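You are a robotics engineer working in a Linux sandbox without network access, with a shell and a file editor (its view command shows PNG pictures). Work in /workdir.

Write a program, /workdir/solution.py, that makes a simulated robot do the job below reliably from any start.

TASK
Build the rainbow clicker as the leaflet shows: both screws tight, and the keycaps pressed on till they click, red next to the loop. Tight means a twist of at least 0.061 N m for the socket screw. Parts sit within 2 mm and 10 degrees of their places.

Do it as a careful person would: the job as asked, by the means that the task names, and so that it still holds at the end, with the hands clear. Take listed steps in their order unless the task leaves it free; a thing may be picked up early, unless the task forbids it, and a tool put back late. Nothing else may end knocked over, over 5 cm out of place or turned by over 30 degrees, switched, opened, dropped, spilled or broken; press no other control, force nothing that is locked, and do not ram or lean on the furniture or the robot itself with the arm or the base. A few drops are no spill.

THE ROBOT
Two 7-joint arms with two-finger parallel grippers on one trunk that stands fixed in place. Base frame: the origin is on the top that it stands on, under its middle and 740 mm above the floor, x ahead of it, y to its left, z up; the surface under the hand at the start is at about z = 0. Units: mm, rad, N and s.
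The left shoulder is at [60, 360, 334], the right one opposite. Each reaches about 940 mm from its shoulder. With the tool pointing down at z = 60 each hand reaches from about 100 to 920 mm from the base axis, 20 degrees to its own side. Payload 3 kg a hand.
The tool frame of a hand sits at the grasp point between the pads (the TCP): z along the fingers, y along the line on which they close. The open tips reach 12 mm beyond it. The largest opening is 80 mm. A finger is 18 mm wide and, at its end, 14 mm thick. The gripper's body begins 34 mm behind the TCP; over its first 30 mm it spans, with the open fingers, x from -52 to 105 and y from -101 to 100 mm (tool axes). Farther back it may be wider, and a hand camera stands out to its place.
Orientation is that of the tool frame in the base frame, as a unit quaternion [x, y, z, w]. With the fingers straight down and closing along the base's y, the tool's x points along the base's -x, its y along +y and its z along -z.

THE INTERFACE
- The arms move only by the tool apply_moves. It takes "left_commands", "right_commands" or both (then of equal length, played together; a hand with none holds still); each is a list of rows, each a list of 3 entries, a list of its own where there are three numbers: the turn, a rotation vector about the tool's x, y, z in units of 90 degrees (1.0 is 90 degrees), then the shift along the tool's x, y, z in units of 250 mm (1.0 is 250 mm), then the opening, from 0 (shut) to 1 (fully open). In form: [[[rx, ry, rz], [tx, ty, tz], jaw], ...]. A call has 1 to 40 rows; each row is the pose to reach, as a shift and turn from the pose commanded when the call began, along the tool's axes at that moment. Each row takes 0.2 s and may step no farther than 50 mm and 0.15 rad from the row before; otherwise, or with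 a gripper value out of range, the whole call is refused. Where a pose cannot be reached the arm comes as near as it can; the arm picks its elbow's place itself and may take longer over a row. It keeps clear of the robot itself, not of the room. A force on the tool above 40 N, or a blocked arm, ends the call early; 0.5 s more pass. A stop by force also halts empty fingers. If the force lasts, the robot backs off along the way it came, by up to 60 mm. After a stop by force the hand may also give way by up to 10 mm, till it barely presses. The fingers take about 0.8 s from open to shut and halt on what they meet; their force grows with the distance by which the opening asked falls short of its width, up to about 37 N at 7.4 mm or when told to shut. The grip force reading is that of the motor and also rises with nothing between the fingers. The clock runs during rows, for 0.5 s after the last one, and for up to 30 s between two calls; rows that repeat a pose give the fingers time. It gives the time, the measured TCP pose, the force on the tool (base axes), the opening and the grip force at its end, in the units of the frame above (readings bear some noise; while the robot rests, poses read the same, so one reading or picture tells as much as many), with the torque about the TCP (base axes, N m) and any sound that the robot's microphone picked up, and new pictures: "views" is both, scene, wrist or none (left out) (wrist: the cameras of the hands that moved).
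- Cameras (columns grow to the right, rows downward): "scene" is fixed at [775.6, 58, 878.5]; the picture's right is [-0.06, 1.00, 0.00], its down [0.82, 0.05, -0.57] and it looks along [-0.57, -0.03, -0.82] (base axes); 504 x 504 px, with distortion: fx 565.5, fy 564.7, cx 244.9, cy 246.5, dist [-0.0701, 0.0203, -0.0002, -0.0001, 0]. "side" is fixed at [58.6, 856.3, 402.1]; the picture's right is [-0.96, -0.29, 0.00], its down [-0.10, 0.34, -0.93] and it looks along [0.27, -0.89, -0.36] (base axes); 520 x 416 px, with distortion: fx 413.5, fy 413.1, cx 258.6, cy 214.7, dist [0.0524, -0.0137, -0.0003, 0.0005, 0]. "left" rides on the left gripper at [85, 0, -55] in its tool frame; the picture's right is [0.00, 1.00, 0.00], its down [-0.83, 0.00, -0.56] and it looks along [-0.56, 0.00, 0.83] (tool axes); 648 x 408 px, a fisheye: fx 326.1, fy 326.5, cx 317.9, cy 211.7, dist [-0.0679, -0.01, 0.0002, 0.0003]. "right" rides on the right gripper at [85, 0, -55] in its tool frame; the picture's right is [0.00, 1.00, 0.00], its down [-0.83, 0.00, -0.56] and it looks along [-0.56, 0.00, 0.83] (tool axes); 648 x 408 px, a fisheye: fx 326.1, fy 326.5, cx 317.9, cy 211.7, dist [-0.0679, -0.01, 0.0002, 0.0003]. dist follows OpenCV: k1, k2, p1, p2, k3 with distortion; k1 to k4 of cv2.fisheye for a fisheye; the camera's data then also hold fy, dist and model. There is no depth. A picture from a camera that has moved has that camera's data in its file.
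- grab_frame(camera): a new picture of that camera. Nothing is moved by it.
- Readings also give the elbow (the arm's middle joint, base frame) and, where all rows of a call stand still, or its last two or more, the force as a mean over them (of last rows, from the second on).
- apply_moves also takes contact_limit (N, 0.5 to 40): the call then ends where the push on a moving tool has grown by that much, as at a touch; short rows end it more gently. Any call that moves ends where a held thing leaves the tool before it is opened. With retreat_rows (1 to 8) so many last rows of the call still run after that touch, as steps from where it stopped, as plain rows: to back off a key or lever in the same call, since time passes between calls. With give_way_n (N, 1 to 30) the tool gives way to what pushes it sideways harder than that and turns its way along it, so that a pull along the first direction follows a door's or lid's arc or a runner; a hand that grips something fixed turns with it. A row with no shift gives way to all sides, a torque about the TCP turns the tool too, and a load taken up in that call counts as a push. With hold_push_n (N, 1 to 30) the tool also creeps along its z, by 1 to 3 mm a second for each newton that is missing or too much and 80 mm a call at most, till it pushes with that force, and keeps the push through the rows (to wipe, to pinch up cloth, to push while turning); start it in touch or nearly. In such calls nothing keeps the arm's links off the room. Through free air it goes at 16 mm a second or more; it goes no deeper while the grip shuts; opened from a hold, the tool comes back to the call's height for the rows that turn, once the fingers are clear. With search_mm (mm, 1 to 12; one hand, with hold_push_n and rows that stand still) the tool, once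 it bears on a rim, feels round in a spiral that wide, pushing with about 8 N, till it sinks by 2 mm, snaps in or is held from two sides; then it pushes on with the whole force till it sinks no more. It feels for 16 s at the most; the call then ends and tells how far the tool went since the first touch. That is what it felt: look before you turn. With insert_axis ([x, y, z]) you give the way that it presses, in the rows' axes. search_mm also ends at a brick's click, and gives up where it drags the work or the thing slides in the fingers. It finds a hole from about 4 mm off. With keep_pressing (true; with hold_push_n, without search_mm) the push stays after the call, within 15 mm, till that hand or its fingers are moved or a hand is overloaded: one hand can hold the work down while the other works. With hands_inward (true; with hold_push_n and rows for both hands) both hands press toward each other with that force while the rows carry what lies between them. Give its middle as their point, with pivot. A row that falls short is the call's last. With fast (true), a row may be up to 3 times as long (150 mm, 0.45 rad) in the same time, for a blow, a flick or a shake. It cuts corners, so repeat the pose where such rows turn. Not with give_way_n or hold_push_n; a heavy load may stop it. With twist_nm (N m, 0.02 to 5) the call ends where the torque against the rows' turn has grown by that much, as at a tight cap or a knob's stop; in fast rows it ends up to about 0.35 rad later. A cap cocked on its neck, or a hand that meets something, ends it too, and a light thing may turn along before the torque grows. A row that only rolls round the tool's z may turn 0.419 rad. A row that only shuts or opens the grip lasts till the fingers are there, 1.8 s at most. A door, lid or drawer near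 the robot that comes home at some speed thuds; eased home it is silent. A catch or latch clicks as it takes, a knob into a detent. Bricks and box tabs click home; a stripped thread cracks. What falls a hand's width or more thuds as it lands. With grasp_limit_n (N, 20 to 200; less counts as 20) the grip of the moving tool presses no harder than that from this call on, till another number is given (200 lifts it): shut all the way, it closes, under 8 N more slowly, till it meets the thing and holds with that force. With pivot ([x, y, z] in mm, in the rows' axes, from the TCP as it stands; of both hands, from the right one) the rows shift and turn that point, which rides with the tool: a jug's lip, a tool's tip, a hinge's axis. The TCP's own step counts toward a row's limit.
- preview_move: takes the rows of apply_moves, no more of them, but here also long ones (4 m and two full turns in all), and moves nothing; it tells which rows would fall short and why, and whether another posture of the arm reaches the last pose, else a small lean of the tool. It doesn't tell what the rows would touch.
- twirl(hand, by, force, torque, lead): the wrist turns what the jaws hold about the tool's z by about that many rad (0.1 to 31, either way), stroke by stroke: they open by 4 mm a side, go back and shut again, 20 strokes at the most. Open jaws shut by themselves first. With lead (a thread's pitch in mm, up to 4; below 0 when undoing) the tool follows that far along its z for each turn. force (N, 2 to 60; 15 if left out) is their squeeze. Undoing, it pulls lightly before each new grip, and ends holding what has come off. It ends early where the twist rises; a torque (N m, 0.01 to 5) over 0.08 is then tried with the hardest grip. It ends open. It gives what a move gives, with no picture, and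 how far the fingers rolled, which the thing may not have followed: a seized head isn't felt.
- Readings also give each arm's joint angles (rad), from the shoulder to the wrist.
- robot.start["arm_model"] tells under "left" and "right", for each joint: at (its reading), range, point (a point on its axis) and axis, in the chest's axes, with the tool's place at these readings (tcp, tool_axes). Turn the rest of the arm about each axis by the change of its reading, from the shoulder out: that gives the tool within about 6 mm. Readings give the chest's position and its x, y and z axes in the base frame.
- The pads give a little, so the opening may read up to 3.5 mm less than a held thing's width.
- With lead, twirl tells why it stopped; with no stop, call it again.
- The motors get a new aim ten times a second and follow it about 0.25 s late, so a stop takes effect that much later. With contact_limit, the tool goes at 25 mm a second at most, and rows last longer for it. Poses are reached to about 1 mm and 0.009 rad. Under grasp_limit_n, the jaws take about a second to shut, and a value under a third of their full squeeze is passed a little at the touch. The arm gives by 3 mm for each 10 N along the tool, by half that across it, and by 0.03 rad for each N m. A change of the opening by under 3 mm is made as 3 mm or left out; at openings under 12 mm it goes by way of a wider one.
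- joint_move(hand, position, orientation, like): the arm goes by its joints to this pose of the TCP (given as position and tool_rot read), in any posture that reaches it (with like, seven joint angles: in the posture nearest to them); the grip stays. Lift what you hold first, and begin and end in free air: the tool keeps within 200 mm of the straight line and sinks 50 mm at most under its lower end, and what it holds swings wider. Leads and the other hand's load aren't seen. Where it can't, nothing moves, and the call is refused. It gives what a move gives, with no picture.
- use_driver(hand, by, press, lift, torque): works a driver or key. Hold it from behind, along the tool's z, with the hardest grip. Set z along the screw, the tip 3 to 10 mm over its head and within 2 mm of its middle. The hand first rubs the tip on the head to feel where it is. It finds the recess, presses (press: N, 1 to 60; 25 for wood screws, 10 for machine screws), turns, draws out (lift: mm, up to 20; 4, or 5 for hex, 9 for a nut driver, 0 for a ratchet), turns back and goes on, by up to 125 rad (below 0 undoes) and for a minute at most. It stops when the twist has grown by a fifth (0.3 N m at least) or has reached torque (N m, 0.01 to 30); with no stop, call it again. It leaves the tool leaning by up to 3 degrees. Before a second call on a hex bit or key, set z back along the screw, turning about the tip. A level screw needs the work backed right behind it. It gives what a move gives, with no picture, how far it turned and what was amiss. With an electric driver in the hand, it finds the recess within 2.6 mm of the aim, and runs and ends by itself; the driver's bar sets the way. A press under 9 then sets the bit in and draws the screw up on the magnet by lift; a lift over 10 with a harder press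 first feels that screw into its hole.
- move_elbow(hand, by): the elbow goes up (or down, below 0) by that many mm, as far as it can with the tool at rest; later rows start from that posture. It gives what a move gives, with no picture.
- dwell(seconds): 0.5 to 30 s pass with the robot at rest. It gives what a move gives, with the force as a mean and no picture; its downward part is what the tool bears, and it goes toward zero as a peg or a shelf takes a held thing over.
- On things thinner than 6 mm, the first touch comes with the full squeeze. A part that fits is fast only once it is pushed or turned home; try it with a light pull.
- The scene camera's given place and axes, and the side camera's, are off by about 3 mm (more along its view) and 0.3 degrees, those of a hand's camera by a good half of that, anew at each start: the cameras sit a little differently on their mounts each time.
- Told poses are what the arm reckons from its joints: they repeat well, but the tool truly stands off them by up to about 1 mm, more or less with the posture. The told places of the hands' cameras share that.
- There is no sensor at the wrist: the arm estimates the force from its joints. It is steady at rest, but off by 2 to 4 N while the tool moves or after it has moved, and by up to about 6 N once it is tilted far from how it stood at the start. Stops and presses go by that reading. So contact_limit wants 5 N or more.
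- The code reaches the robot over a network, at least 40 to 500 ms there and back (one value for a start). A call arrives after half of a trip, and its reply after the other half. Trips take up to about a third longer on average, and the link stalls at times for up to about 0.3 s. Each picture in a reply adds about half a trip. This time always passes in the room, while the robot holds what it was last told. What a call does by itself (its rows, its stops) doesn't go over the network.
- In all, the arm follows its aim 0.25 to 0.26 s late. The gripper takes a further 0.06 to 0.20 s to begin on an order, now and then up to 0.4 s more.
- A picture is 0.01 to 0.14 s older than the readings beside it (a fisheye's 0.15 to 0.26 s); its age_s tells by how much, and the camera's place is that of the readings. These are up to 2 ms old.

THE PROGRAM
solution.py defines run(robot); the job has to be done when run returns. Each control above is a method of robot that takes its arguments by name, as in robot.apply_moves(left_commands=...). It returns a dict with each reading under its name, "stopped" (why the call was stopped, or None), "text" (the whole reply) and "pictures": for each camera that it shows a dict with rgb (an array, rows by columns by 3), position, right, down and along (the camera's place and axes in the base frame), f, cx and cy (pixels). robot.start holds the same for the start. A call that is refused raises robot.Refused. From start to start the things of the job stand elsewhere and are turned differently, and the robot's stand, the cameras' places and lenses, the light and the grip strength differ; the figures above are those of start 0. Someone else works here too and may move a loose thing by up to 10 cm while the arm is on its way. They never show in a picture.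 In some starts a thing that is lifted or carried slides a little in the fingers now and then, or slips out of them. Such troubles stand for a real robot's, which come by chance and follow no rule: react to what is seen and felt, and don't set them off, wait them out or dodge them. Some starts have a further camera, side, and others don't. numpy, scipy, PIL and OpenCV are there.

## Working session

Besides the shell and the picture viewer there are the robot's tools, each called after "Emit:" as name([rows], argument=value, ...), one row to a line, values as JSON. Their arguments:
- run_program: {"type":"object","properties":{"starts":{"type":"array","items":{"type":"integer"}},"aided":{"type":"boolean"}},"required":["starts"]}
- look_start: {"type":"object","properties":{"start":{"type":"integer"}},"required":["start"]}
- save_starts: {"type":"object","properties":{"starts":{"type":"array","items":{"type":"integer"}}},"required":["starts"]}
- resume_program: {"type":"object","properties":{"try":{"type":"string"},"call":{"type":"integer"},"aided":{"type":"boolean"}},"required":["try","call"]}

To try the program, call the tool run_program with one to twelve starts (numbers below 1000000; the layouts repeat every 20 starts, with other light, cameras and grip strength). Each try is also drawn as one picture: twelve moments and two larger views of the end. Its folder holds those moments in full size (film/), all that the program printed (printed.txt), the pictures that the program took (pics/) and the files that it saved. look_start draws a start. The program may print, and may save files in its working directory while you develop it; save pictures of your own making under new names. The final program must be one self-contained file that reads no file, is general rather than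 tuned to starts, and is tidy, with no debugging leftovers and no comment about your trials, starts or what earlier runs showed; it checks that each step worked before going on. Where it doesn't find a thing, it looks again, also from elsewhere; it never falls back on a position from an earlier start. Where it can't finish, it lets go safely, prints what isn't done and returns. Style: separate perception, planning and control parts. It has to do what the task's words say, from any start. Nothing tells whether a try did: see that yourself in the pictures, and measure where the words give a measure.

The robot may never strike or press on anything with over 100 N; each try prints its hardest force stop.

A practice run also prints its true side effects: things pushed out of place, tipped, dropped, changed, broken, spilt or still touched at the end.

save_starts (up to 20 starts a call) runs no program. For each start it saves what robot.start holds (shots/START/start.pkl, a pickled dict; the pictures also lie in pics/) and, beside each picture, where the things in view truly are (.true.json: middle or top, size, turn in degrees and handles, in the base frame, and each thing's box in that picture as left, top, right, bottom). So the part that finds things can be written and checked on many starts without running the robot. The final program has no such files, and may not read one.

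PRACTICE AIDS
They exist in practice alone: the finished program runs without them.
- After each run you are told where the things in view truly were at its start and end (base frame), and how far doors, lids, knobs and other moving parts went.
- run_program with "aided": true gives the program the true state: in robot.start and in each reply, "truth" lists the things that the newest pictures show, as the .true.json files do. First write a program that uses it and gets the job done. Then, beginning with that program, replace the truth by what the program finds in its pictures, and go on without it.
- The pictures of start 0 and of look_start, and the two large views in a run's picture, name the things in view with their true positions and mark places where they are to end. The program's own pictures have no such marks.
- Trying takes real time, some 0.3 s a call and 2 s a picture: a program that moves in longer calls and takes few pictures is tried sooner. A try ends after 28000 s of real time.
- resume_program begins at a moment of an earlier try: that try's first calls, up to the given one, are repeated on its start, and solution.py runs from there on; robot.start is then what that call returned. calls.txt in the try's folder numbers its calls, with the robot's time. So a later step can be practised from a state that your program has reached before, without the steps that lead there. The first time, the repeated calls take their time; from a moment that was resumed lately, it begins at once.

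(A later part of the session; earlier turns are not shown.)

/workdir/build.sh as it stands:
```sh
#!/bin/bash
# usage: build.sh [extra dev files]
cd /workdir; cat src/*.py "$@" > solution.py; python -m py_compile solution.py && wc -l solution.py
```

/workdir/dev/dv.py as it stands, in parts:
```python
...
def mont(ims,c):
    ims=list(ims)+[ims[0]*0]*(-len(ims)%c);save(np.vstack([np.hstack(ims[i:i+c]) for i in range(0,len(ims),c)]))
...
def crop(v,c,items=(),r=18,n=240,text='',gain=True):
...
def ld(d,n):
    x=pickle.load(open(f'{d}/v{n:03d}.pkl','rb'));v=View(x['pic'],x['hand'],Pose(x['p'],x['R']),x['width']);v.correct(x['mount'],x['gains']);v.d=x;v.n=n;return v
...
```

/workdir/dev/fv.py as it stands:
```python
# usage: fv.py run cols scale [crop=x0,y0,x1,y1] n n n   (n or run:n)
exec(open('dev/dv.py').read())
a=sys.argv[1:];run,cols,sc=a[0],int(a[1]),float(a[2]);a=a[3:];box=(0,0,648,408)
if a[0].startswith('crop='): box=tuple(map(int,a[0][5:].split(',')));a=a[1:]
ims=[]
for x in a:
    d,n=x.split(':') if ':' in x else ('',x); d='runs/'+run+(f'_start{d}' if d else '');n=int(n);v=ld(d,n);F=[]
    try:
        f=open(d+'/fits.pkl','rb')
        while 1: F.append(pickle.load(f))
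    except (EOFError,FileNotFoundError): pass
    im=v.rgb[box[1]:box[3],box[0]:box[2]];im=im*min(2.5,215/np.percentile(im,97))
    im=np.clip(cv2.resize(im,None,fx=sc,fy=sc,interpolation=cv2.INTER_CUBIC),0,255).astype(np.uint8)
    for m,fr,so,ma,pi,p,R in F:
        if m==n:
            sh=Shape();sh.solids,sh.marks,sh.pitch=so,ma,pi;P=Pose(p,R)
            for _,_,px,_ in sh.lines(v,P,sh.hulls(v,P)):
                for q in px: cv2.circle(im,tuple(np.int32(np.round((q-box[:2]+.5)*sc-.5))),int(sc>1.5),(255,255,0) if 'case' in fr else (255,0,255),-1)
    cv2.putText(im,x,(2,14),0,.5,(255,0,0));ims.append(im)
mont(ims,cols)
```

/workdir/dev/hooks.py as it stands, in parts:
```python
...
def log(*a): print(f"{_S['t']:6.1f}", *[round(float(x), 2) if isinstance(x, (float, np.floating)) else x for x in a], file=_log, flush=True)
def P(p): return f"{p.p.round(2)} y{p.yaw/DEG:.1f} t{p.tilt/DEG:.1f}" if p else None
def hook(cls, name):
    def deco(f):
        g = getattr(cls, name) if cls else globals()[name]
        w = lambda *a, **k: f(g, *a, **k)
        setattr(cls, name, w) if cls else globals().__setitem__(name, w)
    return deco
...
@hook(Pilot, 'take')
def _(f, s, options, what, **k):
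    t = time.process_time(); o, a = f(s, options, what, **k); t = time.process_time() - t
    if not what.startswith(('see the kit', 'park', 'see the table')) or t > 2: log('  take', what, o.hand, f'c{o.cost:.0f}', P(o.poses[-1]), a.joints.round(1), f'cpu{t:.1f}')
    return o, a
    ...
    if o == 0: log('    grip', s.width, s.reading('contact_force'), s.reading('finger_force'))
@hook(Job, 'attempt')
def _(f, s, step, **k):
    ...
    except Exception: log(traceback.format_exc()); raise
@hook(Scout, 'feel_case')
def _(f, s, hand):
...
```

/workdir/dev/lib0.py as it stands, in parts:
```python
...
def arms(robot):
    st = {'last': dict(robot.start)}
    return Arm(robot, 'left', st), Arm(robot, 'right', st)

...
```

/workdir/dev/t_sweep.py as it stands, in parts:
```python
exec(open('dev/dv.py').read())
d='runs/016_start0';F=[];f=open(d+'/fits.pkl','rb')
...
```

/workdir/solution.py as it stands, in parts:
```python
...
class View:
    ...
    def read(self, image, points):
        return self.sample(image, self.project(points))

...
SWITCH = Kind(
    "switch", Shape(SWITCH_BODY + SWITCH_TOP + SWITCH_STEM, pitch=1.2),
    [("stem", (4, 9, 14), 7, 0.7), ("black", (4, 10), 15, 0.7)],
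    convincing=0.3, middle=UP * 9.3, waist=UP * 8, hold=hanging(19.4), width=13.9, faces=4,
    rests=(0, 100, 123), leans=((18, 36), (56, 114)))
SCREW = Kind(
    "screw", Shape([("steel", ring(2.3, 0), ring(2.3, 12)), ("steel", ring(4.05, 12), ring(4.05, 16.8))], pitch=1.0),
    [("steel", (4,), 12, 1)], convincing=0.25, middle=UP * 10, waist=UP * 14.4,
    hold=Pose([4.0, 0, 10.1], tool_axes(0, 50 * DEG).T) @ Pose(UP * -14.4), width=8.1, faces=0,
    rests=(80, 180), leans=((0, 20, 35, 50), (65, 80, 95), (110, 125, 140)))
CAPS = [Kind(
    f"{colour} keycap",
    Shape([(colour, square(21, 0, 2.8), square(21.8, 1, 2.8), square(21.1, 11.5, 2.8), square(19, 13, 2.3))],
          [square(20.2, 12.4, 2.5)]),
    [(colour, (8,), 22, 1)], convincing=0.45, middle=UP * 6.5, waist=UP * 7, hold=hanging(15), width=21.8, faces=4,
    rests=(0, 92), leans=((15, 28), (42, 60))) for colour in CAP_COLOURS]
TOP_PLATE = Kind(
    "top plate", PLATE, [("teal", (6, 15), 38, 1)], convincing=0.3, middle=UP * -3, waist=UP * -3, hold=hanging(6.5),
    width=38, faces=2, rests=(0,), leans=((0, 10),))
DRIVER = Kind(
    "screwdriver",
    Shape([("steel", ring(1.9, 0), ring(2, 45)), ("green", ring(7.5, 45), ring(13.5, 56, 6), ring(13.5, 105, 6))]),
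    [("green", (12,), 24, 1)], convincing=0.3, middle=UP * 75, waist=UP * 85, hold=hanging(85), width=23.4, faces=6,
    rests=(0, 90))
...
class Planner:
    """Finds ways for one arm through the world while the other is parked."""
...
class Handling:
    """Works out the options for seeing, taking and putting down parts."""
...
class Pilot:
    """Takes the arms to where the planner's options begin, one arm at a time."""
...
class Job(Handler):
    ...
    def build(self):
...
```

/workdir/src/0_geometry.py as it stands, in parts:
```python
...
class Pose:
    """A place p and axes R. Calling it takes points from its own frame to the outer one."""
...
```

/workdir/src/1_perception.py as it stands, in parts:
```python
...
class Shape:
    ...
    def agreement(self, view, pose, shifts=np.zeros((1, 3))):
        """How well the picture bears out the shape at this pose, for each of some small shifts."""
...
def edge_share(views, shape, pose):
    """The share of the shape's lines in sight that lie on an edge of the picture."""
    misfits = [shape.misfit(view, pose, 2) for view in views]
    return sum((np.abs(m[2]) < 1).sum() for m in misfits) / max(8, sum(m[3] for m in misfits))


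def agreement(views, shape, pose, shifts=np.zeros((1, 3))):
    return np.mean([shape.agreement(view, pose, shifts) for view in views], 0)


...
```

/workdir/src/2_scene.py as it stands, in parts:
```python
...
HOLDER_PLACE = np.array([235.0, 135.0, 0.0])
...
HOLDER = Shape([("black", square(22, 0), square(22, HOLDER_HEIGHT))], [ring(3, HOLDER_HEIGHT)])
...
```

Emit:
run_program(starts=[0,3,4], aided=true)

```text
start 0: the program crashed; ended at 131 s after 73 calls; force stops 0; side effects: none; picture: runs/019_start0/film.png
truly, at the start (base frame, mm): key switch middle [167.0, 190.0, 7.0], turned 40.0 degrees; key switch middle [200.0, 234.0, 17.0], turned 102.0 degrees; key switch middle [284.0, 280.0, 17.0], turned -49.0 degrees; key switch middle [480.0, 0.0, 9.0], turned -30.0 degrees; key switch middle [438.0, 57.0, 17.0], turned -90.0 degrees; key switch middle [205.0, 395.0, 9.0], turned 9.0 degrees; top plate middle [362.0, 36.0, 20.0], turned -85.0 degrees; keycap middle [354.0, -165.0, 14.0], turned -75.0 degrees; keycap middle [164.0, -239.0, 6.0], turned 135.0 degrees; keycap middle [382.0, -122.0, 14.0], turned 134.0 degrees; keycap middle [310.0, -105.0, 14.0], turned 29.0 degrees; keycap middle [358.0, -210.0, 14.0], turned -68.0 degrees; keycap middle [224.0, -198.0, 12.0], turned -34.0 degrees; socket screw middle [378.0, 210.0, 11.0], turned -95.0 degrees; socket screw middle [403.0, 140.0, 11.0], turned -94.0 degrees; hex screwdriver middle [427.0, -194.0, 60.0], turned -85.0 degrees
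truly, at the end (base frame, mm): key switch middle [167.0, 190.0, 7.0], turned 40.0 degrees; key switch middle [200.0, 234.0, 17.0], turned 102.0 degrees; key switch middle [284.0, 280.0, 17.0], turned -49.0 degrees; key switch middle [480.0, 0.0, 9.0], turned -30.0 degrees; key switch middle [438.0, 57.0, 17.0], turned -90.0 degrees; key switch middle [205.0, 395.0, 9.0], turned 9.0 degrees; top plate middle [362.0, 36.0, 20.0], turned -85.0 degrees; keycap middle [354.0, -165.0, 14.0], turned -75.0 degrees; keycap middle [164.0, -239.0, 6.0], turned 135.0 degrees; keycap middle [382.0, -122.0, 14.0], turned 134.0 degrees; keycap middle [310.0, -105.0, 14.0], turned 29.0 degrees; keycap middle [358.0, -210.0, 14.0], turned -68.0 degrees; keycap middle [224.0, -198.0, 12.0], turned -34.0 degrees; socket screw middle [378.0, 210.0, 11.0], turned -95.0 degrees; socket screw middle [403.0, 140.0, 11.0], turned -94.0 degrees; clicker board middle [332.0, 33.0, 21.0], turned -85.0 degrees
Traceback (most recent call last):
  File "solution.py", line 2137, in run
    Job(robot).build()
    ~~~~~~~~~~~~~~~~^^
  File "solution.py", line 2125, in build
    self.attempt(steps[0][1])
    ~~~~~~~~~~~~^^^^^^^^^^^^^
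  File "solution.py", line 2147, in <lambda>
    w = lambda *a, **k: f(g, *a, **k)
                        ~^^^^^^^^^^^^
  File "solution.py", line 2220, in _
    try: return f(s, step, **k)
                ~^^^^^^^^^^^^^^
  File "solution.py", line 2108, in attempt
    return step()
  File "solution.py", line 2016, in insert_switch
    arm = self.fetch(SWITCH, tasks)
  File "solution.py", line 1848, in fetch
    return self.pick(part, *self.pilot.take(grasps, f"take the {kind.name}", 110 if kind in STOCK else 500))
                            ~~~~~~~~~~~~~~~^^^^^^^^^^^^^^^^^^^^^^^^^^^^^^^^^^^^^^^^^^^^^^^^^^^^^^^^^^^^^^^^
  File "solution.py", line 2147, in <lambda>
    w = lambda *a, **k: f(g, *a, **k)
                        ~^^^^^^^^^^^^
TypeError: _() takes 4 positional arguments but 5 were given

start 3: the program crashed; ended at 116 s after 76 calls; force stops 0; side effects: none; picture: runs/019_start3/film.png
truly, at the start (base frame, mm): key switch middle [270.0, 170.0, 13.0], turned 34.0 degrees; key switch middle [237.0, 123.0, 13.0], turned -41.0 degrees; key switch middle [166.0, 235.0, 5.0], turned 146.0 degrees; key switch middle [444.0, -240.0, 13.0], turned -31.0 degrees; key switch middle [341.0, 130.0, 13.0], turned -85.0 degrees; key switch middle [198.0, 56.0, 5.0], turned -11.0 degrees; top plate middle [374.0, -89.0, 16.0], turned -84.0 degrees; keycap middle [369.0, -290.0, 10.0], turned -74.0 degrees; keycap middle [292.0, -372.0, 9.0], turned -139.0 degrees; keycap middle [364.0, -246.0, 10.0], turned -81.0 degrees; keycap middle [302.0, -224.0, 10.0], turned -88.0 degrees; keycap middle [397.0, -348.0, 10.0], turned -55.0 degrees; keycap middle [239.0, -326.0, 8.0], turned 82.0 degrees; socket screw middle [457.0, 137.0, -1.0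], turned 136.0 degrees; socket screw middle [417.0, 27.0, 7.0], turned -107.0 degrees; hex screwdriver middle [442.0, -318.0, 56.0], turned -84.0 degrees
truly, at the end (base frame, mm): key switch middle [270.0, 170.0, 13.0], turned 34.0 degrees; key switch middle [238.0, 123.0, 13.0], turned -41.0 degrees; key switch middle [166.0, 235.0, 5.0], turned 146.0 degrees; key switch middle [444.0, -240.0, 13.0], turned -31.0 degrees; key switch middle [341.0, 130.0, 13.0], turned -85.0 degrees; key switch middle [198.0, 56.0, 5.0], turned -11.0 degrees; top plate middle [374.0, -89.0, 16.0], turned -84.0 degrees; keycap middle [369.0, -290.0, 10.0], turned -74.0 degrees; keycap middle [292.0, -373.0, 9.0], turned -139.0 degrees; keycap middle [364.0, -246.0, 10.0], turned -81.0 degrees; keycap middle [302.0, -224.0, 10.0], turned -88.0 degrees; keycap middle [397.0, -348.0, 10.0], turned -55.0 degrees; keycap middle [239.0, -326.0, 8.0], turned 83.0 degrees; socket screw middle [457.0, 137.0, -1.0], turned 136.0 degrees; socket screw middle [417.0, 27.0, 7.0], turned -107.0 degrees; hex screwdriver middle [442.0, -318.0, 56.0], turned -84.0 degrees
Traceback (most recent call last):
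  File "solution.py", line 2137, in run
    Job(robot).build()
    ~~~~~~~~~~~~~~~~^^
  File "solution.py", line 2125, in build
    self.attempt(steps[0][1])
    ~~~~~~~~~~~~^^^^^^^^^^^^^
  File "solution.py", line 2147, in <lambda>
    w = lambda *a, **k: f(g, *a, **k)
                        ~^^^^^^^^^^^^
  File "solution.py", line 2220, in _
    try: return f(s, step, **k)
                ~^^^^^^^^^^^^^^
  File "solution.py", line 2108, in attempt
    return step()
  File "solution.py", line 2016, in insert_switch
    arm = self.fetch(SWITCH, tasks)
  File "solution.py", line 1848, in fetch
    return self.pick(part, *self.pilot.take(grasps, f"take the {kind.name}", 110 if kind in STOCK else 500))
                            ~~~~~~~~~~~~~~~^^^^^^^^^^^^^^^^^^^^^^^^^^^^^^^^^^^^^^^^^^^^^^^^^^^^^^^^^^^^^^^^
  File "solution.py", line 2147, in <lambda>
    w = lambda *a, **k: f(g, *a, **k)
                        ~^^^^^^^^^^^^
TypeError: _() takes 4 positional arguments but 5 were given

start 4: the program crashed; ended at 132 s after 78 calls; force stops 0; side effects: none; picture: runs/019_start4/film.png
truly, at the start (base frame, mm): key switch middle [240.0, 237.0, 1.0], turned 133.0 degrees; key switch middle [193.0, 62.0, 1.0], turned 33.0 degrees; key switch middle [349.0, 229.0, 1.0], turned -126.0 degrees; key switch middle [428.0, -57.0, 9.0], turned 13.0 degrees; key switch middle [455.0, 152.0, 9.0], turned -108.0 degrees; key switch middle [240.0, 312.0, 1.0], turned 173.0 degrees; top plate middle [350.0, -62.0, 11.0], turned -96.0 degrees; keycap middle [305.0, -258.0, 6.0], turned -86.0 degrees; keycap middle [93.0, -168.0, -2.0], turned -97.0 degrees; keycap middle [310.0, -213.0, 6.0], turned -93.0 degrees; keycap middle [255.0, -208.0, 6.0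], turned -114.0 degrees; keycap middle [304.0, -336.0, 3.0], turned 168.0 degrees; keycap middle [211.0, -255.0, 6.0], turned 148.0 degrees; socket screw middle [422.0, 142.0, 3.0], turned -160.0 degrees; socket screw middle [436.0, 27.0, 3.0], turned -94.0 degrees; hex screwdriver middle [371.0, -300.0, 52.0], turned -96.0 degrees
truly, at the end (base frame, mm): key switch middle [240.0, 237.0, 1.0], turned 133.0 degrees; key switch middle [193.0, 62.0, 1.0], turned 33.0 degrees; key switch middle [349.0, 229.0, 1.0], turned -126.0 degrees; key switch middle [428.0, -57.0, 9.0], turned 13.0 degrees; key switch middle [455.0, 152.0, 9.0], turned -108.0 degrees; key switch middle [240.0, 312.0, 1.0], turned 173.0 degrees; top plate middle [350.0, -61.0, 11.0], turned -96.0 degrees; keycap middle [305.0, -258.0, 6.0], turned -86.0 degrees; keycap middle [93.0, -168.0, -2.0], turned -97.0 degrees; keycap middle [310.0, -213.0, 6.0], turned -93.0 degrees; keycap middle [255.0, -208.0, 6.0], turned -114.0 degrees; keycap middle [304.0, -336.0, 3.0], turned 168.0 degrees; keycap middle [211.0, -255.0, 6.0], turned 148.0 degrees; socket screw middle [422.0, 142.0, 3.0], turned -160.0 degrees; socket screw middle [436.0, 27.0, 3.0], turned -94.0 degrees; clicker case middle [261.0, -44.0, 8.0], turned -96.0 degrees
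Traceback (most recent call last):
  File "solution.py", line 2137, in run
    Job(robot).build()
    ~~~~~~~~~~~~~~~~^^
  File "solution.py", line 2125, in build
    self.attempt(steps[0][1])
    ~~~~~~~~~~~~^^^^^^^^^^^^^
  File "solution.py", line 2147, in <lambda>
    w = lambda *a, **k: f(g, *a, **k)
                        ~^^^^^^^^^^^^
  File "solution.py", line 2220, in _
    try: return f(s, step, **k)
                ~^^^^^^^^^^^^^^
  File "solution.py", line 2108, in attempt
    return step()
  File "solution.py", line 2016, in insert_switch
    arm = self.fetch(SWITCH, tasks)
  File "solution.py", line 1848, in fetch
    return self.pick(part, *self.pilot.take(grasps, f"take the {kind.name}", 110 if kind in STOCK else 500))
                            ~~~~~~~~~~~~~~~^^^^^^^^^^^^^^^^^^^^^^^^^^^^^^^^^^^^^^^^^^^^^^^^^^^^^^^^^^^^^^^^
  File "solution.py", line 2147, in <lambda>
    w = lambda *a, **k: f(g, *a, **k)
                        ~^^^^^^^^^^^^
TypeError: _() takes 4 positional arguments but 5 were given
```

```bash
cd /workdir && grep -h "felt\|loop\|^.*kit " runs/019_*/log.txt | cut -c1-70; sed -i 's/def _(f, s, options, what, \*\*k):/def _(f, s, options, what, *x):/; s/o, a = f(s, options, what, \*\*k)/o, a = f(s, options, what, *x)/' dev/hooks.py && python - <<'EOF'
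s=open('/workdir/dev/hooks.py').read()
a=s.index("@hook(Job, 'attempt')");b=s.index("@hook(Scout, 'feel_case')")
s=s[:a]+'''KINDS = {k.name: k for k in [SWITCH, SCREW, TOP_PLATE, DRIVER] + CAPS}
def enc(x):
    if isinstance(x, Kind): return ('K', x.name)
    if isinstance(x, (Pose, Box, Part, World)): return ('O', type(x).__name__, {k: enc(v) for k, v in vars(x).items()})
    return [enc(v) for v in x] if isinstance(x, list) else x
def dec(x):
    if isinstance(x, tuple) and x[0] == 'K': return KINDS[x[1]]
    if isinstance(x, tuple) and x[0] == 'O': o = object.__new__(globals()[x[1]]); vars(o).update({k: dec(v) for k, v in x[2].items()}); return o
    return [dec(v) for v in x] if isinstance(x, list) else x
@hook(Job, 'attempt')
def _(f, s, step, **k):
    n = _S['step'] = _S.get('step', -1) + 1; arg = getattr(step, 'args', [''])[-1]
    _S['t'] = max(a.reply['time_s'] for a in s.arms.values())
    log('STEP', n, getattr(step, 'func', step).__name__, getattr(arg, 'name', arg), f"real {time.time() - _S['t0']:.0f}")
    if s.world: pickle.dump(dict(step=n, t=_S['t'], world=enc(s.world), loop=s.loop_side, active=s.pilot.active, arms={h: (a.mount, a.gains, a.opening, bool(a.load)) for h, a in s.arms.items()}), open(f's{n}.pkl', 'wb'))
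    return f(s, step, **k)
RESUME = None
@hook(Job, 'steps')
def _(f, s):
    steps = list(f(s))
    if RESUME:
        d = pickle.loads(RESUME[0]); s.world = dec(d['world']); s.loop_side = d['loop']; s.surveys = 1; _S['step'] = d['step'] - 1
        pl = Planner(s.chains, s.world); s.handling, s.pilot = Handling(pl), Pilot(s.arms, pl, d['active'])
        for h, (m, g, o, l) in d['arms'].items():
            a = s.arms[h]; a.mount, a.gains, a.opening = m, g, o; a.load = next(p for p in s.world.parts if p.held) if l else None
        steps = steps[d['step']:RESUME[1]]
    return steps
@hook(None, 'run')
def _(f, robot):
    try: f(robot)
    except Exception as e: log(traceback.format_exc()); print('CRASH', repr(e)[:150])
'''+s[b:]
open('/workdir/dev/hooks.py','w').write(s)
open('/workdir/dev/rs.py','w').write('''# usage: rs.py try step [end]  -> builds solution.py for resuming, prints the call number
import sys,pickle,os
d='/workdir/runs/'+sys.argv[1];raw=open(f'{d}/s{sys.argv[2]}.pkl','rb').read();t=pickle.loads(raw)['t']
open('/tmp/resume.py','w').write(f'RESUME=({raw!r},{sys.argv[3] if len(sys.argv)>3 else None})\\n')
os.system('/workdir/build.sh dev/hooks.py /tmp/resume.py '+' '.join(sys.argv[4:]))
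L=[l.split() for l in open(d+'/calls.txt') if l[0].isdigit()]
print(t,[l for l in L if abs(float(l[1])-t)<.3])
''')
EOF
./build.sh dev/hooks.py
```

```text
  90.9   felt left 0.56 case z 22.98
 107.6   felt right 0.73 case z 22.98
 107.6   loop [np.float64(0.77), np.float64(0.21)]
 107.6 kit [271.9   28.36   7.63] y-85.1 t0.0 top[362.  36.]0.00 scr[ 
  84.9   felt left 2.53 case z 17.93
 101.7   felt right 2.47 case z 17.93
 101.7   loop [np.float64(0.71), np.float64(0.31)]
 101.7 kit [285.26 -97.63   4.43] y-84.5 t0.0 top[375. -89.]0.00 scr[ 
  86.6   felt left 0.48 case z 15.32
 103.9   felt right -0.52 case z 15.32
 103.9   loop [np.float64(0.71), np.float64(0.2)]
 103.9 kit [260.94 -52.61  -0.7 ] y-95.9 t0.0 top[350. -62.]0.00 scr[ 
2259 solution.py
```

Emit:
run_program(starts=[3,4], aided=true)

```text
start 3: the program ran to its end; ended at 820 s after 568 calls; force stops 10, the hardest at 570 N; side effects: none; picture: runs/020_start3/film.png
truly, at the start (base frame, mm): key switch middle [270.0, 170.0, 13.0], turned 34.0 degrees; key switch middle [237.0, 123.0, 13.0], turned -41.0 degrees; key switch middle [166.0, 235.0, 5.0], turned 146.0 degrees; key switch middle [444.0, -240.0, 13.0], turned -31.0 degrees; key switch middle [341.0, 130.0, 13.0], turned -85.0 degrees; key switch middle [198.0, 56.0, 5.0], turned -11.0 degrees; top plate middle [374.0, -89.0, 16.0], turned -84.0 degrees; keycap middle [369.0, -290.0, 10.0], turned -74.0 degrees; keycap middle [292.0, -372.0, 9.0], turned -139.0 degrees; keycap middle [364.0, -246.0, 10.0], turned -81.0 degrees; keycap middle [302.0, -224.0, 10.0], turned -88.0 degrees; keycap middle [397.0, -348.0, 10.0], turned -55.0 degrees; keycap middle [239.0, -326.0, 8.0], turned 82.0 degrees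; socket screw middle [457.0, 137.0, -1.0], turned 136.0 degrees; socket screw middle [417.0, 27.0, 7.0], turned -107.0 degrees; hex screwdriver middle [442.0, -318.0, 56.0], turned -84.0 degrees
truly, at the end (base frame, mm): key switch middle [286.0, -110.0, 24.0], turned 96.0 degrees; key switch middle [283.0, -84.0, 24.0], turned -174.0 degrees; key switch middle [291.0, -161.0, 24.0], turned -84.0 degrees; key switch middle [278.0, -32.0, 24.0], turned 6.0 degrees; key switch middle [281.0, -58.0, 24.0], turned -174.0 degrees; key switch middle [289.0, -135.0, 24.0], turned -174.0 degrees; top plate middle [285.0, -97.0, 24.0], turned -84.0 degrees; keycap middle [369.0, -289.0, 10.0], turned -74.0 degrees; keycap middle [292.0, -372.0, 9.0], turned -139.0 degrees; keycap middle [365.0, -244.0, 10.0], turned -81.0 degrees; keycap middle [302.0, -223.0, 10.0], turned -88.0 degrees; keycap middle [398.0, -346.0, 10.0], turned -55.0 degrees; keycap middle [239.0, -326.0, 7.0], turned 88.0 degrees; socket screw middle [294.0, -190.0, 29.0], turned 27.0 degrees; socket screw middle [275.0, -3.0, 29.0], turned 41.0 degrees; hex screwdriver middle [441.0, -316.0, 56.0], turned -78.0 degrees
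Gave up: the right arm was stopped: stopped in row 1 (right hand): the force on the tool passed its limit at 153 N (the readings are from after the stop); the commanded pose is now the measured one. Not done: tightening screw 1, tightening screw 2, putting the screwdriver back, pressing on the red keycap, pressing on the orange keycap, pressing on the yellow keycap, pressing on the green keycap, pressing on the blue keycap, pressing on the purple keycap.

start 4: the program ran to its end; ended at 771 s after 544 calls; force stops 10, the hardest at 861 N; side effects: none; picture: runs/020_start4/film.png
truly, at the start (base frame, mm): key switch middle [240.0, 237.0, 1.0], turned 133.0 degrees; key switch middle [193.0, 62.0, 1.0], turned 33.0 degrees; key switch middle [349.0, 229.0, 1.0], turned -126.0 degrees; key switch middle [428.0, -57.0, 9.0], turned 13.0 degrees; key switch middle [455.0, 152.0, 9.0], turned -108.0 degrees; key switch middle [240.0, 312.0, 1.0], turned 173.0 degrees; top plate middle [350.0, -62.0, 11.0], turned -96.0 degrees; keycap middle [305.0, -258.0, 6.0], turned -86.0 degrees; keycap middle [93.0, -168.0, -2.0], turned -97.0 degrees; keycap middle [310.0, -213.0, 6.0], turned -93.0 degrees; keycap middle [255.0, -208.0, 6.0], turned -114.0 degrees; keycap middle [304.0, -336.0, 3.0], turned 168.0 degrees; keycap middle [211.0, -255.0, 6.0], turned 148.0 degrees; socket screw middle [422.0, 142.0, 3.0], turned -160.0 degrees; socket screw middle [436.0, 27.0, 3.0], turned -94.0 degrees; hex screwdriver middle [371.0, -300.0, 52.0], turned -96.0 degrees
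truly, at the end (base frame, mm): key switch middle [265.0, -14.0, 20.0], turned 174.0 degrees; key switch middle [268.0, 12.0, 20.0], turned -6.0 degrees; key switch middle [260.0, -65.0, 20.0], turned -96.0 degrees; key switch middle [263.0, -39.0, 20.0], turned 84.0 degrees; key switch middle [257.0, -91.0, 20.0], turned -6.0 degrees; key switch middle [255.0, -117.0, 20.0], turned 174.0 degrees; top plate middle [262.0, -53.0, 20.0], turned -96.0 degrees; keycap middle [305.0, -258.0, 6.0], turned -86.0 degrees; keycap middle [93.0, -168.0, -2.0], turned -97.0 degrees; keycap middle [310.0, -213.0, 6.0], turned -93.0 degrees; keycap middle [255.0, -208.0, 6.0], turned -114.0 degrees; keycap middle [305.0, -340.0, 1.0], turned 174.0 degrees; keycap middle [211.0, -255.0, 6.0], turned 147.0 degrees; socket screw middle [252.0, -146.0, 24.0], turned -97.0 degrees; socket screw middle [271.0, 41.0, 24.0], turned 145.0 degrees; folded yellow t-shirt middle [421.0, -513.0, 30.0], turned -95.0 degrees
Gave up: the right arm was stopped: stopped in row 1 (right hand): the force on the tool passed its limit at 440 N (the readings are from after the stop); the commanded pose is now the measured one. Not done: tightening screw 1, tightening screw 2, putting the screwdriver back, pressing on the red keycap, pressing on the orange keycap, pressing on the yellow keycap, pressing on the green keycap, pressing on the blue keycap, pressing on the purple keycap.
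```

```bash
cd /workdir && sed -n '/STEP 8/,$p' runs/020_start3/log.txt | cut -c1-210 | head -62; grep -c SETBACK runs/020_start*/log.txt; grep "STEP\|SETB" runs/020_start4/log.txt | cut -c1-80 | head -20
```

```text
 503.9 STEP 8 insert_screw -94.0 real 501
 506.3   take see the screw left c1 [422.    -5.55  56.23] y90.0 t165.0 [ 0.3  0.5  0.5  2.2 -0.6  0.8 -0.3] cpu0.1
 509.9   take see the screw left c5 [461.82  -0.97  63.28] y-150.0 t180.0 [ 0.5  0.5  0.2  2.2 -0.2  0.5  1.4] cpu0.1
 515.4   take see the screw left c14 [402.   -17.    63.28] y-0.0 t180.0 [-0.1  0.6  0.8  2.3 -0.9  0.6 -1.7] cpu0.1
 516.2   fit screw [57, 58, 59] [409.15  24.39   6.55] y14.2 t80.0 s0.46 True TRUE [-0.2  0.6 -1. ] y-107.0 t80
 516.2 SETBACK found no way to take the screw v59
 518.6   take get at the screw left c115 [422.9   27.86  16.83] y14.2 t180.0 [-0.1  0.6  0.7  2.3 -0.9  0.5 -1.5] cpu0.5
 519.4     pick v60 d [ 0.56 -0.53  0.  ] [-2.4 -0.   0.4] ag0.47 es0.58 TRUE [-0.7  0.6 -1. ] y-107.0 t80
 527.4     press 2.5 went 0.1 to 11.82 [-1.3  1.1  3.6] 19.6
 529.5     grip 7.0 [-0.7  0.3  0.4] 40.6
 534.0    STOP left stopped in row 6 (left hand): the held thing left the tool; the commanded pose is now the measured one None [ 0.9  0.9 -1.4] 0.0
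 534.0 SETBACK the left arm was stopped: stopped in row 6 (left hand): the held thing left the tool; the commanded pose is now the measured one v60
 542.4   take see the screw left c0 [413.29  36.83  45.88] y-150.0 t150.0 [0.1 0.5 0.5 2.3 0.3 0.7 0.8] cpu0.3
 549.5   take see the screw left c25 [410.9   41.32  66.55] y-60.0 t165.0 [-0.3  0.7  1.   2.2 -0.9  1.  -2.8] cpu0.2
 552.7   take see the screw left c25 [347.57  50.84  66.55] y30.0 t165.0 [-0.4  0.5  1.   2.6 -0.5  0.4 -1.6] cpu0.1
 553.5   fit screw [61, 62, 63] [384.79  14.05   6.55] y-74.0 t80.0 s0.44 True TRUE [-0.1 -0.1 -1. ] y-174.0 t80
 556.5   take take the screw left c-1 [389.15  -1.11  19.8 ] y-74.0 t150.0 [ 0.   0.9  0.9  2.  -0.9  1.3 -3. ] cpu0.0
 557.3     pick v64 d [ 1.68 -1.24  0.  ] [-3.2 -0.   0.6] ag0.34 es0.54 TRUE [ 0.2  1.7 -1. ] y-174.0 t80
 563.4     press 2.5 went 1.2 to 14.52 [-0.2  1.   3.2] 19.7
 565.4     grip 7.0 [-0.1  0.   0.1] 41.3
 576.5   take bring the screw to its place left c-8 [285.47  -5.04  45.4 ] y175.7 t129.7 [0.3 0.6 0.5 2.2 0.3 1.2 0.5] cpu0.2
 578.1     measure_hold v65 d [ 0.05  0.02 -0.26] [-0.  0. -0.] ag0.64 es0.70 TRUE [-0.6 -0.1  0.7] y43.0 t0
 578.1     measure_case v65 d [-0.2  0.  -0. ] [ 0.  -0.   0.1] ag0.55 es0.85 
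 585.4     press 5.54 went 5.3 to 37.62 [ 0.8 -0.9  1.6] 7.0
 589.1     sits v66 d [-0.51  0.25  0.  ] [ 0.  -0.  -3.1] ag0.65 es0.92 
 589.1 STEP 9 insert_screw 94.0 real 609
 592.0   take see the screw left c1 [489.06 115.22  48.23] y150.0 t165.0 [ 0.3  0.5  0.2  2.2 -0.2  0.7  0.1] cpu0.1
 597.1   take see the screw left c5 [465.18  83.03  55.28] y30.0 t180.0 [ 0.2  0.4  0.4  2.4 -0.4  0.4 -1.7] cpu0.4
 600.1   take see the screw left c15 [411.03 126.82  55.28] y-60.0 t180.0 [-0.2  0.4  0.7  2.6 -0.8  0.3 -3. ] cpu0.1
 600.9   fit screw [67, 68, 69] [451.72 143.47  -1.45] y-46.9 t80.0 s0.48 True TRUE [-0.4 -0.4 -1. ] y136.0 t80
 600.9 SETBACK found no way to take the screw v69
 600.9 SETBACK found no way to get at the screw v69
 609.2   take see the screw left c1 [487.5  119.49  48.23] y150.0 t165.0 [ 0.3  0.5  0.2  2.2 -0.1  0.7  0.1] cpu0.3
 614.4   take see the screw left c5 [463.62  87.3   55.29] y30.0 t180.0 [ 0.2  0.4  0.3  2.4 -0.4  0.4 -1.8] cpu0.4
 617.4   take see the screw left c15 [409.47 131.09  55.29] y-60.0 t180.0 [-0.2  0.3  0.6  2.6 -0.7  0.3 -3.1] cpu0.1
 618.2 SETBACK found no way to take the screw v72
 624.5   take get at the screw left c156 [461.61 133.41  12.  ] y160.5 t165.0 [ 0.6  0.4 -0.   2.6  0.3 -0.2 -0. ] cpu0.7
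 625.3     pick v73 d [ 1.46  0.21 -0.  ] [-2.4  0.   0.4] ag0.42 es0.80 TRUE [ 0.6 -1.1 -1. ] y136.0 t80
 632.9     press 2.5 went 1.6 to 5.92 [0.3 0.8 0.8] 22.3
 634.7     grip 7.5 [0.1 1.2 1.2] 40.9
 641.2   take lay the screw down left c8 [377.05  18.55  19.71] y-120.0 t165.0 [ 2.   0.7 -0.9  2.4  0.7  0.6  1.5] cpu0.9
 644.1     press 4 went 3.9 to 14.52 [-0.2  0.2  1. ] 7.1
 648.6   take see the screw left c0 [413.57  38.1   45.95] y-150.0 t150.0 [ 1.2  0.6 -0.6  2.2  1.   1.   0.4] cpu0.1
 655.7   take see the screw left c25 [411.19  42.59  66.62] y-60.0 t165.0 [ 0.9  0.4 -0.2  2.3 -0.   0.7 -3.4] cpu0.1
 658.9   take see the screw left c25 [347.85  52.12  66.62] y30.0 t165.0 [ 1.   0.3 -0.1  2.6  0.7  0.5 -2.4] cpu0.1
 659.7   fit screw [74, 75, 76] [369.81   7.04   6.55] y53.8 t80.0 s0.56 True TRUE [-0.7  0.3 -1. ] y-69.0 t80
 661.5   take take the screw left c8 [379.11  19.77  19.8 ] y53.8 t150.0 [ 0.8  0.4 -0.1  2.4  1.1  0.6 -2.5] cpu0.0
 662.3     pick v77 d [ 0.88 -0.12 -0.  ] [-0.2  0.   0. ] ag0.65 es0.80 TRUE [-1.3 -0.4 -1. ] y-69.0 t80
 670.0     press 2.5 went 0.7 to 14.72 [-1.  -0.6  2.2] 20.7
 672.0     grip 7.0 [-0.2 -0.8 -0.9] 41.0
 673.2    preview no left [ 285.8  -193.5    45.31] y15.7 t130.0  row 9, 10, 11, 12 (row 9: the arm would meet the other arm; short by 22.0 mm and 0.157 rad; another po
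 673.2    preview no left [ 285.8  -193.5    45.31] y15.7 t130.0  row 10, 11, 12, 13, 14 (row 10: the arm would meet the other arm; short by 11.0 mm and 0.07 rad; anoth
 673.2    preview no left [ 285.8  -193.5    45.31] y15.7 t130.0  row 12, 13, 14, 15, 16 (row 12: the arm would meet the other arm; short by 9.0 mm and 0.017 rad; anoth
 673.2    preview no left [ 285.46 -190.14   45.31] y-4.3 t130.0  row 12, 13, 14, 15 (row 12: the arm would meet the other arm; short by 10.0 mm and 0.017 rad; another 
 673.2    preview no left [ 285.46 -190.14   45.31] y-4.3 t130.0  row 14, 15, 16, 17 (row 14: the arm would meet the other arm; short by 20.0 mm and 0.0 rad; another po
 673.2    preview no left [ 285.46 -190.14   45.31] y-4.3 t130.0  row 16, 17, 18, 19 (row 16: the arm would meet the other arm; short by 16.0 mm and 0.0 rad; another po
 680.5   take bring the screw to its place left c-8 [ 304.53 -188.24   45.31] y-164.3 t130.0 [ 1.1  0.8 -0.2  1.7  1.   1.3  0.6] cpu0.4
 682.1     measure_hold v78 d [-0.03  0.   -0.32] [-0. -0. -0.] ag0.60 es0.83 TRUE [-0.7  0.3 -0.5] y27.0 t1
 682.1     measure_case v78 d [ 0.06 -0.13 -0.  ] [ 0.  -0.  -0.1] ag0.60 es0.92 
 687.7     press 5.48 went 5.2 to 37.62 [ 0.9 -0.6  0. ] 7.0
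 690.9     sits v79 d [ 0.51  0.35 -0.  ] [ 0.  -0.  -1.6] ag0.80 es1.00 
 690.9 STEP 10 tighten -94.0 real 714
runs/020_start3/log.txt:18
runs/020_start4/log.txt:13
   0.0 STEP 0 <lambda>  real 0
 103.0 STEP 1 insert_switch -65.0 real 98
 150.3 STEP 2 insert_switch -39.0 real 151
 206.2 STEP 3 insert_switch -13.0 real 208
 237.6 STEP 4 insert_switch 13.0 real 244
 298.6 STEP 5 insert_switch 39.0 real 302
 298.6 SETBACK found no way to park v37
 349.0 STEP 6 insert_switch 65.0 real 351
 396.2 SETBACK the switch has slid in the fingers v46
 458.1 STEP 7 mount_plate  real 462
 497.5 STEP 8 insert_screw -94.0 real 506
 515.7 SETBACK found no way to take the screw v60
 583.8 STEP 9 insert_screw 94.0 real 624
 654.8 STEP 10 tighten -94.0 real 693
 734.9 SETBACK the right arm was stopped: stopped in row 15 (right hand): the fo
 739.1 SETBACK the right arm was stopped: stopped in row 1 (right hand): the for
 743.0 SETBACK the right arm was stopped: stopped in row 1 (right hand): the for
 746.5 SETBACK the right arm was stopped: stopped in row 1 (right hand): the for
 750.0 SETBACK the right arm was stopped: stopped in row 1 (right hand): the for
 753.6 SETBACK the right arm was stopped: stopped in row 1 (right hand): the for
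```

```bash
cd /workdir && for s in 3 4; do sed -n '/STEP 10/,$p' runs/020_start$s/log.txt | sed 's/(the readings.*measured one//' | cut -c1-180 | head -15; done; python dev/fv.py 020 2 1 3:82 3:83 4:74 4:46
```

```text
 690.9 STEP 10 tighten -94.0 real 714
 698.9    posture left True [ 0.51 -0.9  -0.73  2.37 -0.54  1.54  0.03] [-0.51 -0.61  0.    2.4   0.    1.35 -0.51] [-0.51 -0.61  0.    2.4   0.    1.35 -0.52]
 702.1   take see the screwdriver right c0 [ 487.15 -318.46  116.92] y180.0 t150.0 [-0.3  0.3  0.3  2.2 -0.1  1.1  0.1] cpu0.1
 706.3   take see the screwdriver right c27 [ 442.33 -313.38  137.59] y-90.0 t165.0 [-0.4 -0.1  0.5  2.8  0.6  0.5 -2. ] cpu0.1
 707.1   fit screwdriver [80, 81] [ 437.52 -307.49    4.28] y3.5 t0.0 s-0.23 True TRUE [  4.5 -10.5  -0.8] y-85.0 t0
 710.1   take see the screwdriver right c0 [ 341.15 -204.05   53.92] y-150.0 t150.0 [-0.1  0.3  0.6  2.6 -0.3  0.9  0.2] cpu0.4
 715.1   take see the screwdriver right c28 [ 297.25 -226.46   74.59] y-0.0 t165.0 [-0.4 -0.1  0.9  2.9  0.4  0.5 -3. ] cpu0.2
 715.9   fit screwdriver [82, 83] [ 374.   -225.81   17.78] y-19.2 t90.0 s-0.27 True 
 719.1   take see the screwdriver right c0 [ 304.33 -179.64   53.92] y-90.0 t150.0 [ 0.   0.2  0.7  2.7 -0.8  0.8 -0.1] cpu0.3
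 722.7   take see the screwdriver right c27 [ 299.25 -224.46   74.59] y-0.0 t165.0 [-0.4 -0.   0.9  2.9  0.4  0.5 -3. ] cpu0.2
 723.5   fit screwdriver [84, 85] [ 335.92 -163.55   17.78] y-126.2 t90.0 s-0.30 True 
 726.7   take see the screwdriver right c0 [ 304.33 -177.64   53.92] y-90.0 t150.0 [ 0.   0.2  0.7  2.7 -0.8  0.8 -0.1] cpu0.3
 730.3   take see the screwdriver right c27 [ 299.25 -222.46   74.59] y-0.0 t165.0 [-0.4 -0.   0.9  2.9  0.4  0.5 -3. ] cpu0.2
 731.1   fit screwdriver [86, 87] [ 377.66 -219.37   17.78] y153.0 t90.0 s-0.29 True 
 734.3   take see the screwdriver right c0 [ 304.33 -177.64   53.92] y-90.0 t150.0 [ 0.   0.2  0.7  2.7 -0.8  0.8 -0.1] cpu0.3
 654.8 STEP 10 tighten -94.0 real 693
 658.6   take see the screwdriver right c0 [ 416.   -299.87  112.03] y180.0 t150.0 [ 0.5  0.2 -0.4  2.5  0.1  1.   0. ] cpu0.1
 662.7   take see the screwdriver right c26 [ 366.78 -297.33  132.7 ] y-30.0 t165.0 [ 0.6 -0.2 -0.5  2.9  0.1  0.7 -2.6] cpu0.2
 663.5   fit screwdriver [77, 78] [ 365.49 -294.1    -0.6 ] y34.8 t0.0 s-0.09 True TRUE [ 5.5 -5.9  0.1] y-96.0 t0
 666.4   take see the screwdriver right c0 [ 259.18 -161.05   49.03] y-90.0 t150.0 [ 0.7  0.2  0.2  2.8 -0.6  0.7 -0.2] cpu0.3
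 670.1   take see the screwdriver right c41 [ 317.89 -167.02  105.47] y-30.0 t165.0 [ 0.6 -0.1  0.   2.9  0.5  0.5 -2.5] cpu0.6
 671.0   fit screwdriver [79, 80] [ 329.59 -228.68   12.9 ] y-149.5 t90.0 s-0.23 True TRUE [ 92.1 -84.9  39.1] y-96.0 t0
 673.9   take see the screwdriver right c0 [ 257.18 -163.05   49.03] y-90.0 t150.0 [ 0.7  0.2  0.2  2.8 -0.6  0.7 -0.1] cpu0.3
 677.7   take see the screwdriver right c41 [ 315.89 -169.02  105.47] y-30.0 t165.0 [ 0.5 -0.1  0.1  2.9  0.5  0.5 -2.5] cpu0.6
 678.5   fit screwdriver [81, 82] [ 325.48 -226.96   12.9 ] y51.9 t90.0 s-0.22 True TRUE [ 96.3 -86.4  39.1] y-96.0 t0
 681.4   take see the screwdriver right c0 [ 257.18 -163.05   49.03] y-90.0 t150.0 [ 0.6  0.2  0.3  2.8 -0.6  0.7 -0.1] cpu0.2
 685.2   take see the screwdriver right c41 [ 315.89 -169.02  105.47] y-30.0 t165.0 [ 0.5 -0.1  0.1  2.9  0.5  0.5 -2.5] cpu0.6
 686.0   fit screwdriver [83, 84] [ 324.18 -226.47   12.9 ] y175.5 t90.0 s-0.22 True TRUE [ 97.7 -86.7  39.1] y-96.0 t0
 689.0   take see the screwdriver right c0 [ 257.18 -163.05   49.03] y-90.0 t150.0 [ 0.7  0.2  0.2  2.8 -0.6  0.7 -0.1] cpu0.3
 692.7   take see the screwdriver right c41 [ 315.89 -169.02  105.47] y-30.0 t165.0 [ 0.5 -0.1  0.1  2.9  0.5  0.5 -2.5] cpu0.6
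```

View /workdir/pics/a.png

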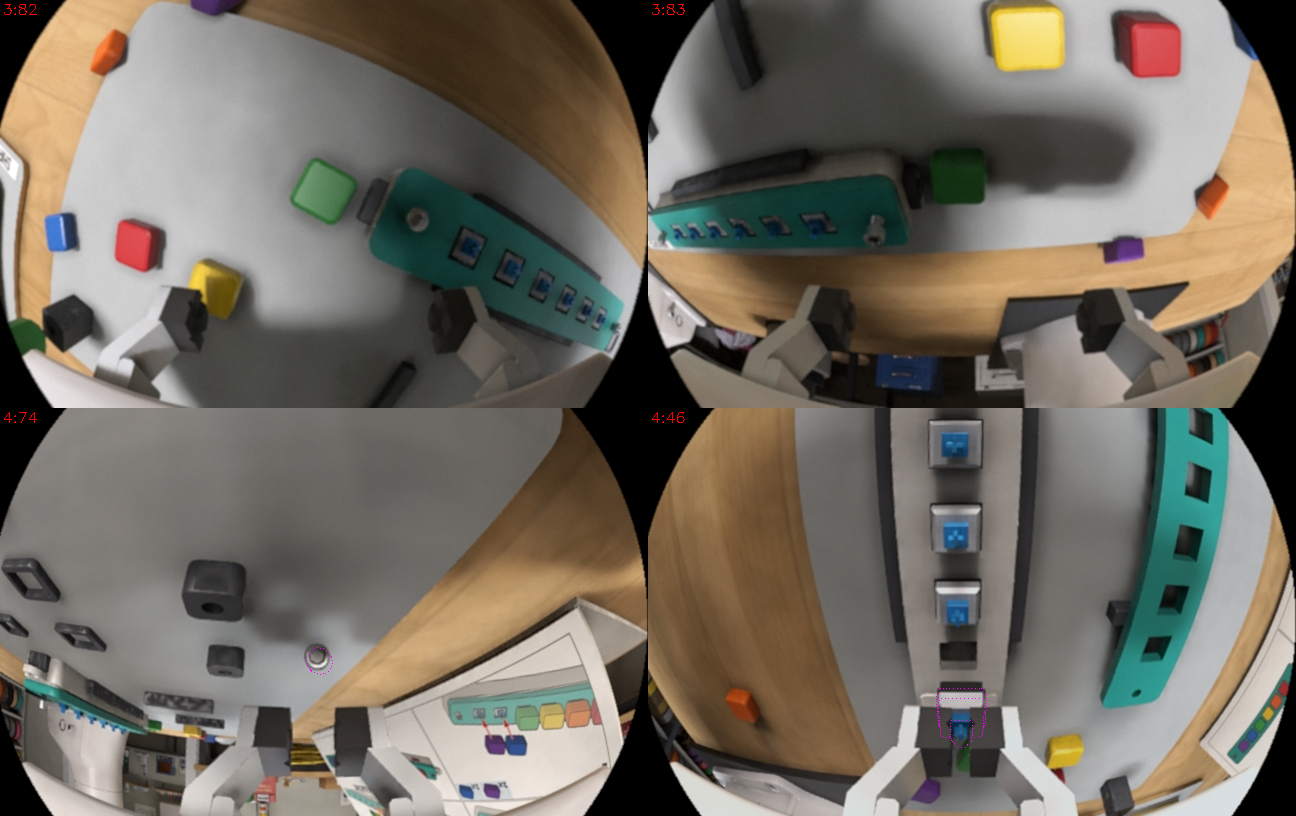

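```bash
cd /workdir && cat > /tmp/t.py <<'EOF'
exec(open('dev/dv.py').read())
ims=[]
for s,n in ((3,80),(3,81),(4,77),(4,78)):
    v=ld(f'runs/020_start{s}',n);P=Pose(*v.d['kit'])@Pose(HOLDER_PLACE)
    print(agreement([v],DRIVER.shape,P),edge_share([v],DRIVER.shape,P),v.read(v.hsv,P([[0,0,80],[0,0,100]])))
    ims.append(crop(v,P([0,0,60]),[(DRIVER.shape,P),(HOLDER,P)],r=42,n=320))
mont(ims,4)
EOF
python /tmp/t.py
```

```text
[-0.05] 0.12962962962962962 [[328.27   0.02  71.74]
 [326.79   0.02  71.78]]
[0.15] 0.15819209039548024 [[102.     0.66  55.09]
 [ 66.88   0.13  22.66]]
[-0.07] 0.14814814814814814 [[246.58   0.05  93.37]
 [247.8    0.05  93.92]]
[0.25] 0.14204545454545456 [[102.27   0.64  57.01]
 [ 20.98   0.21  17.  ]]
```

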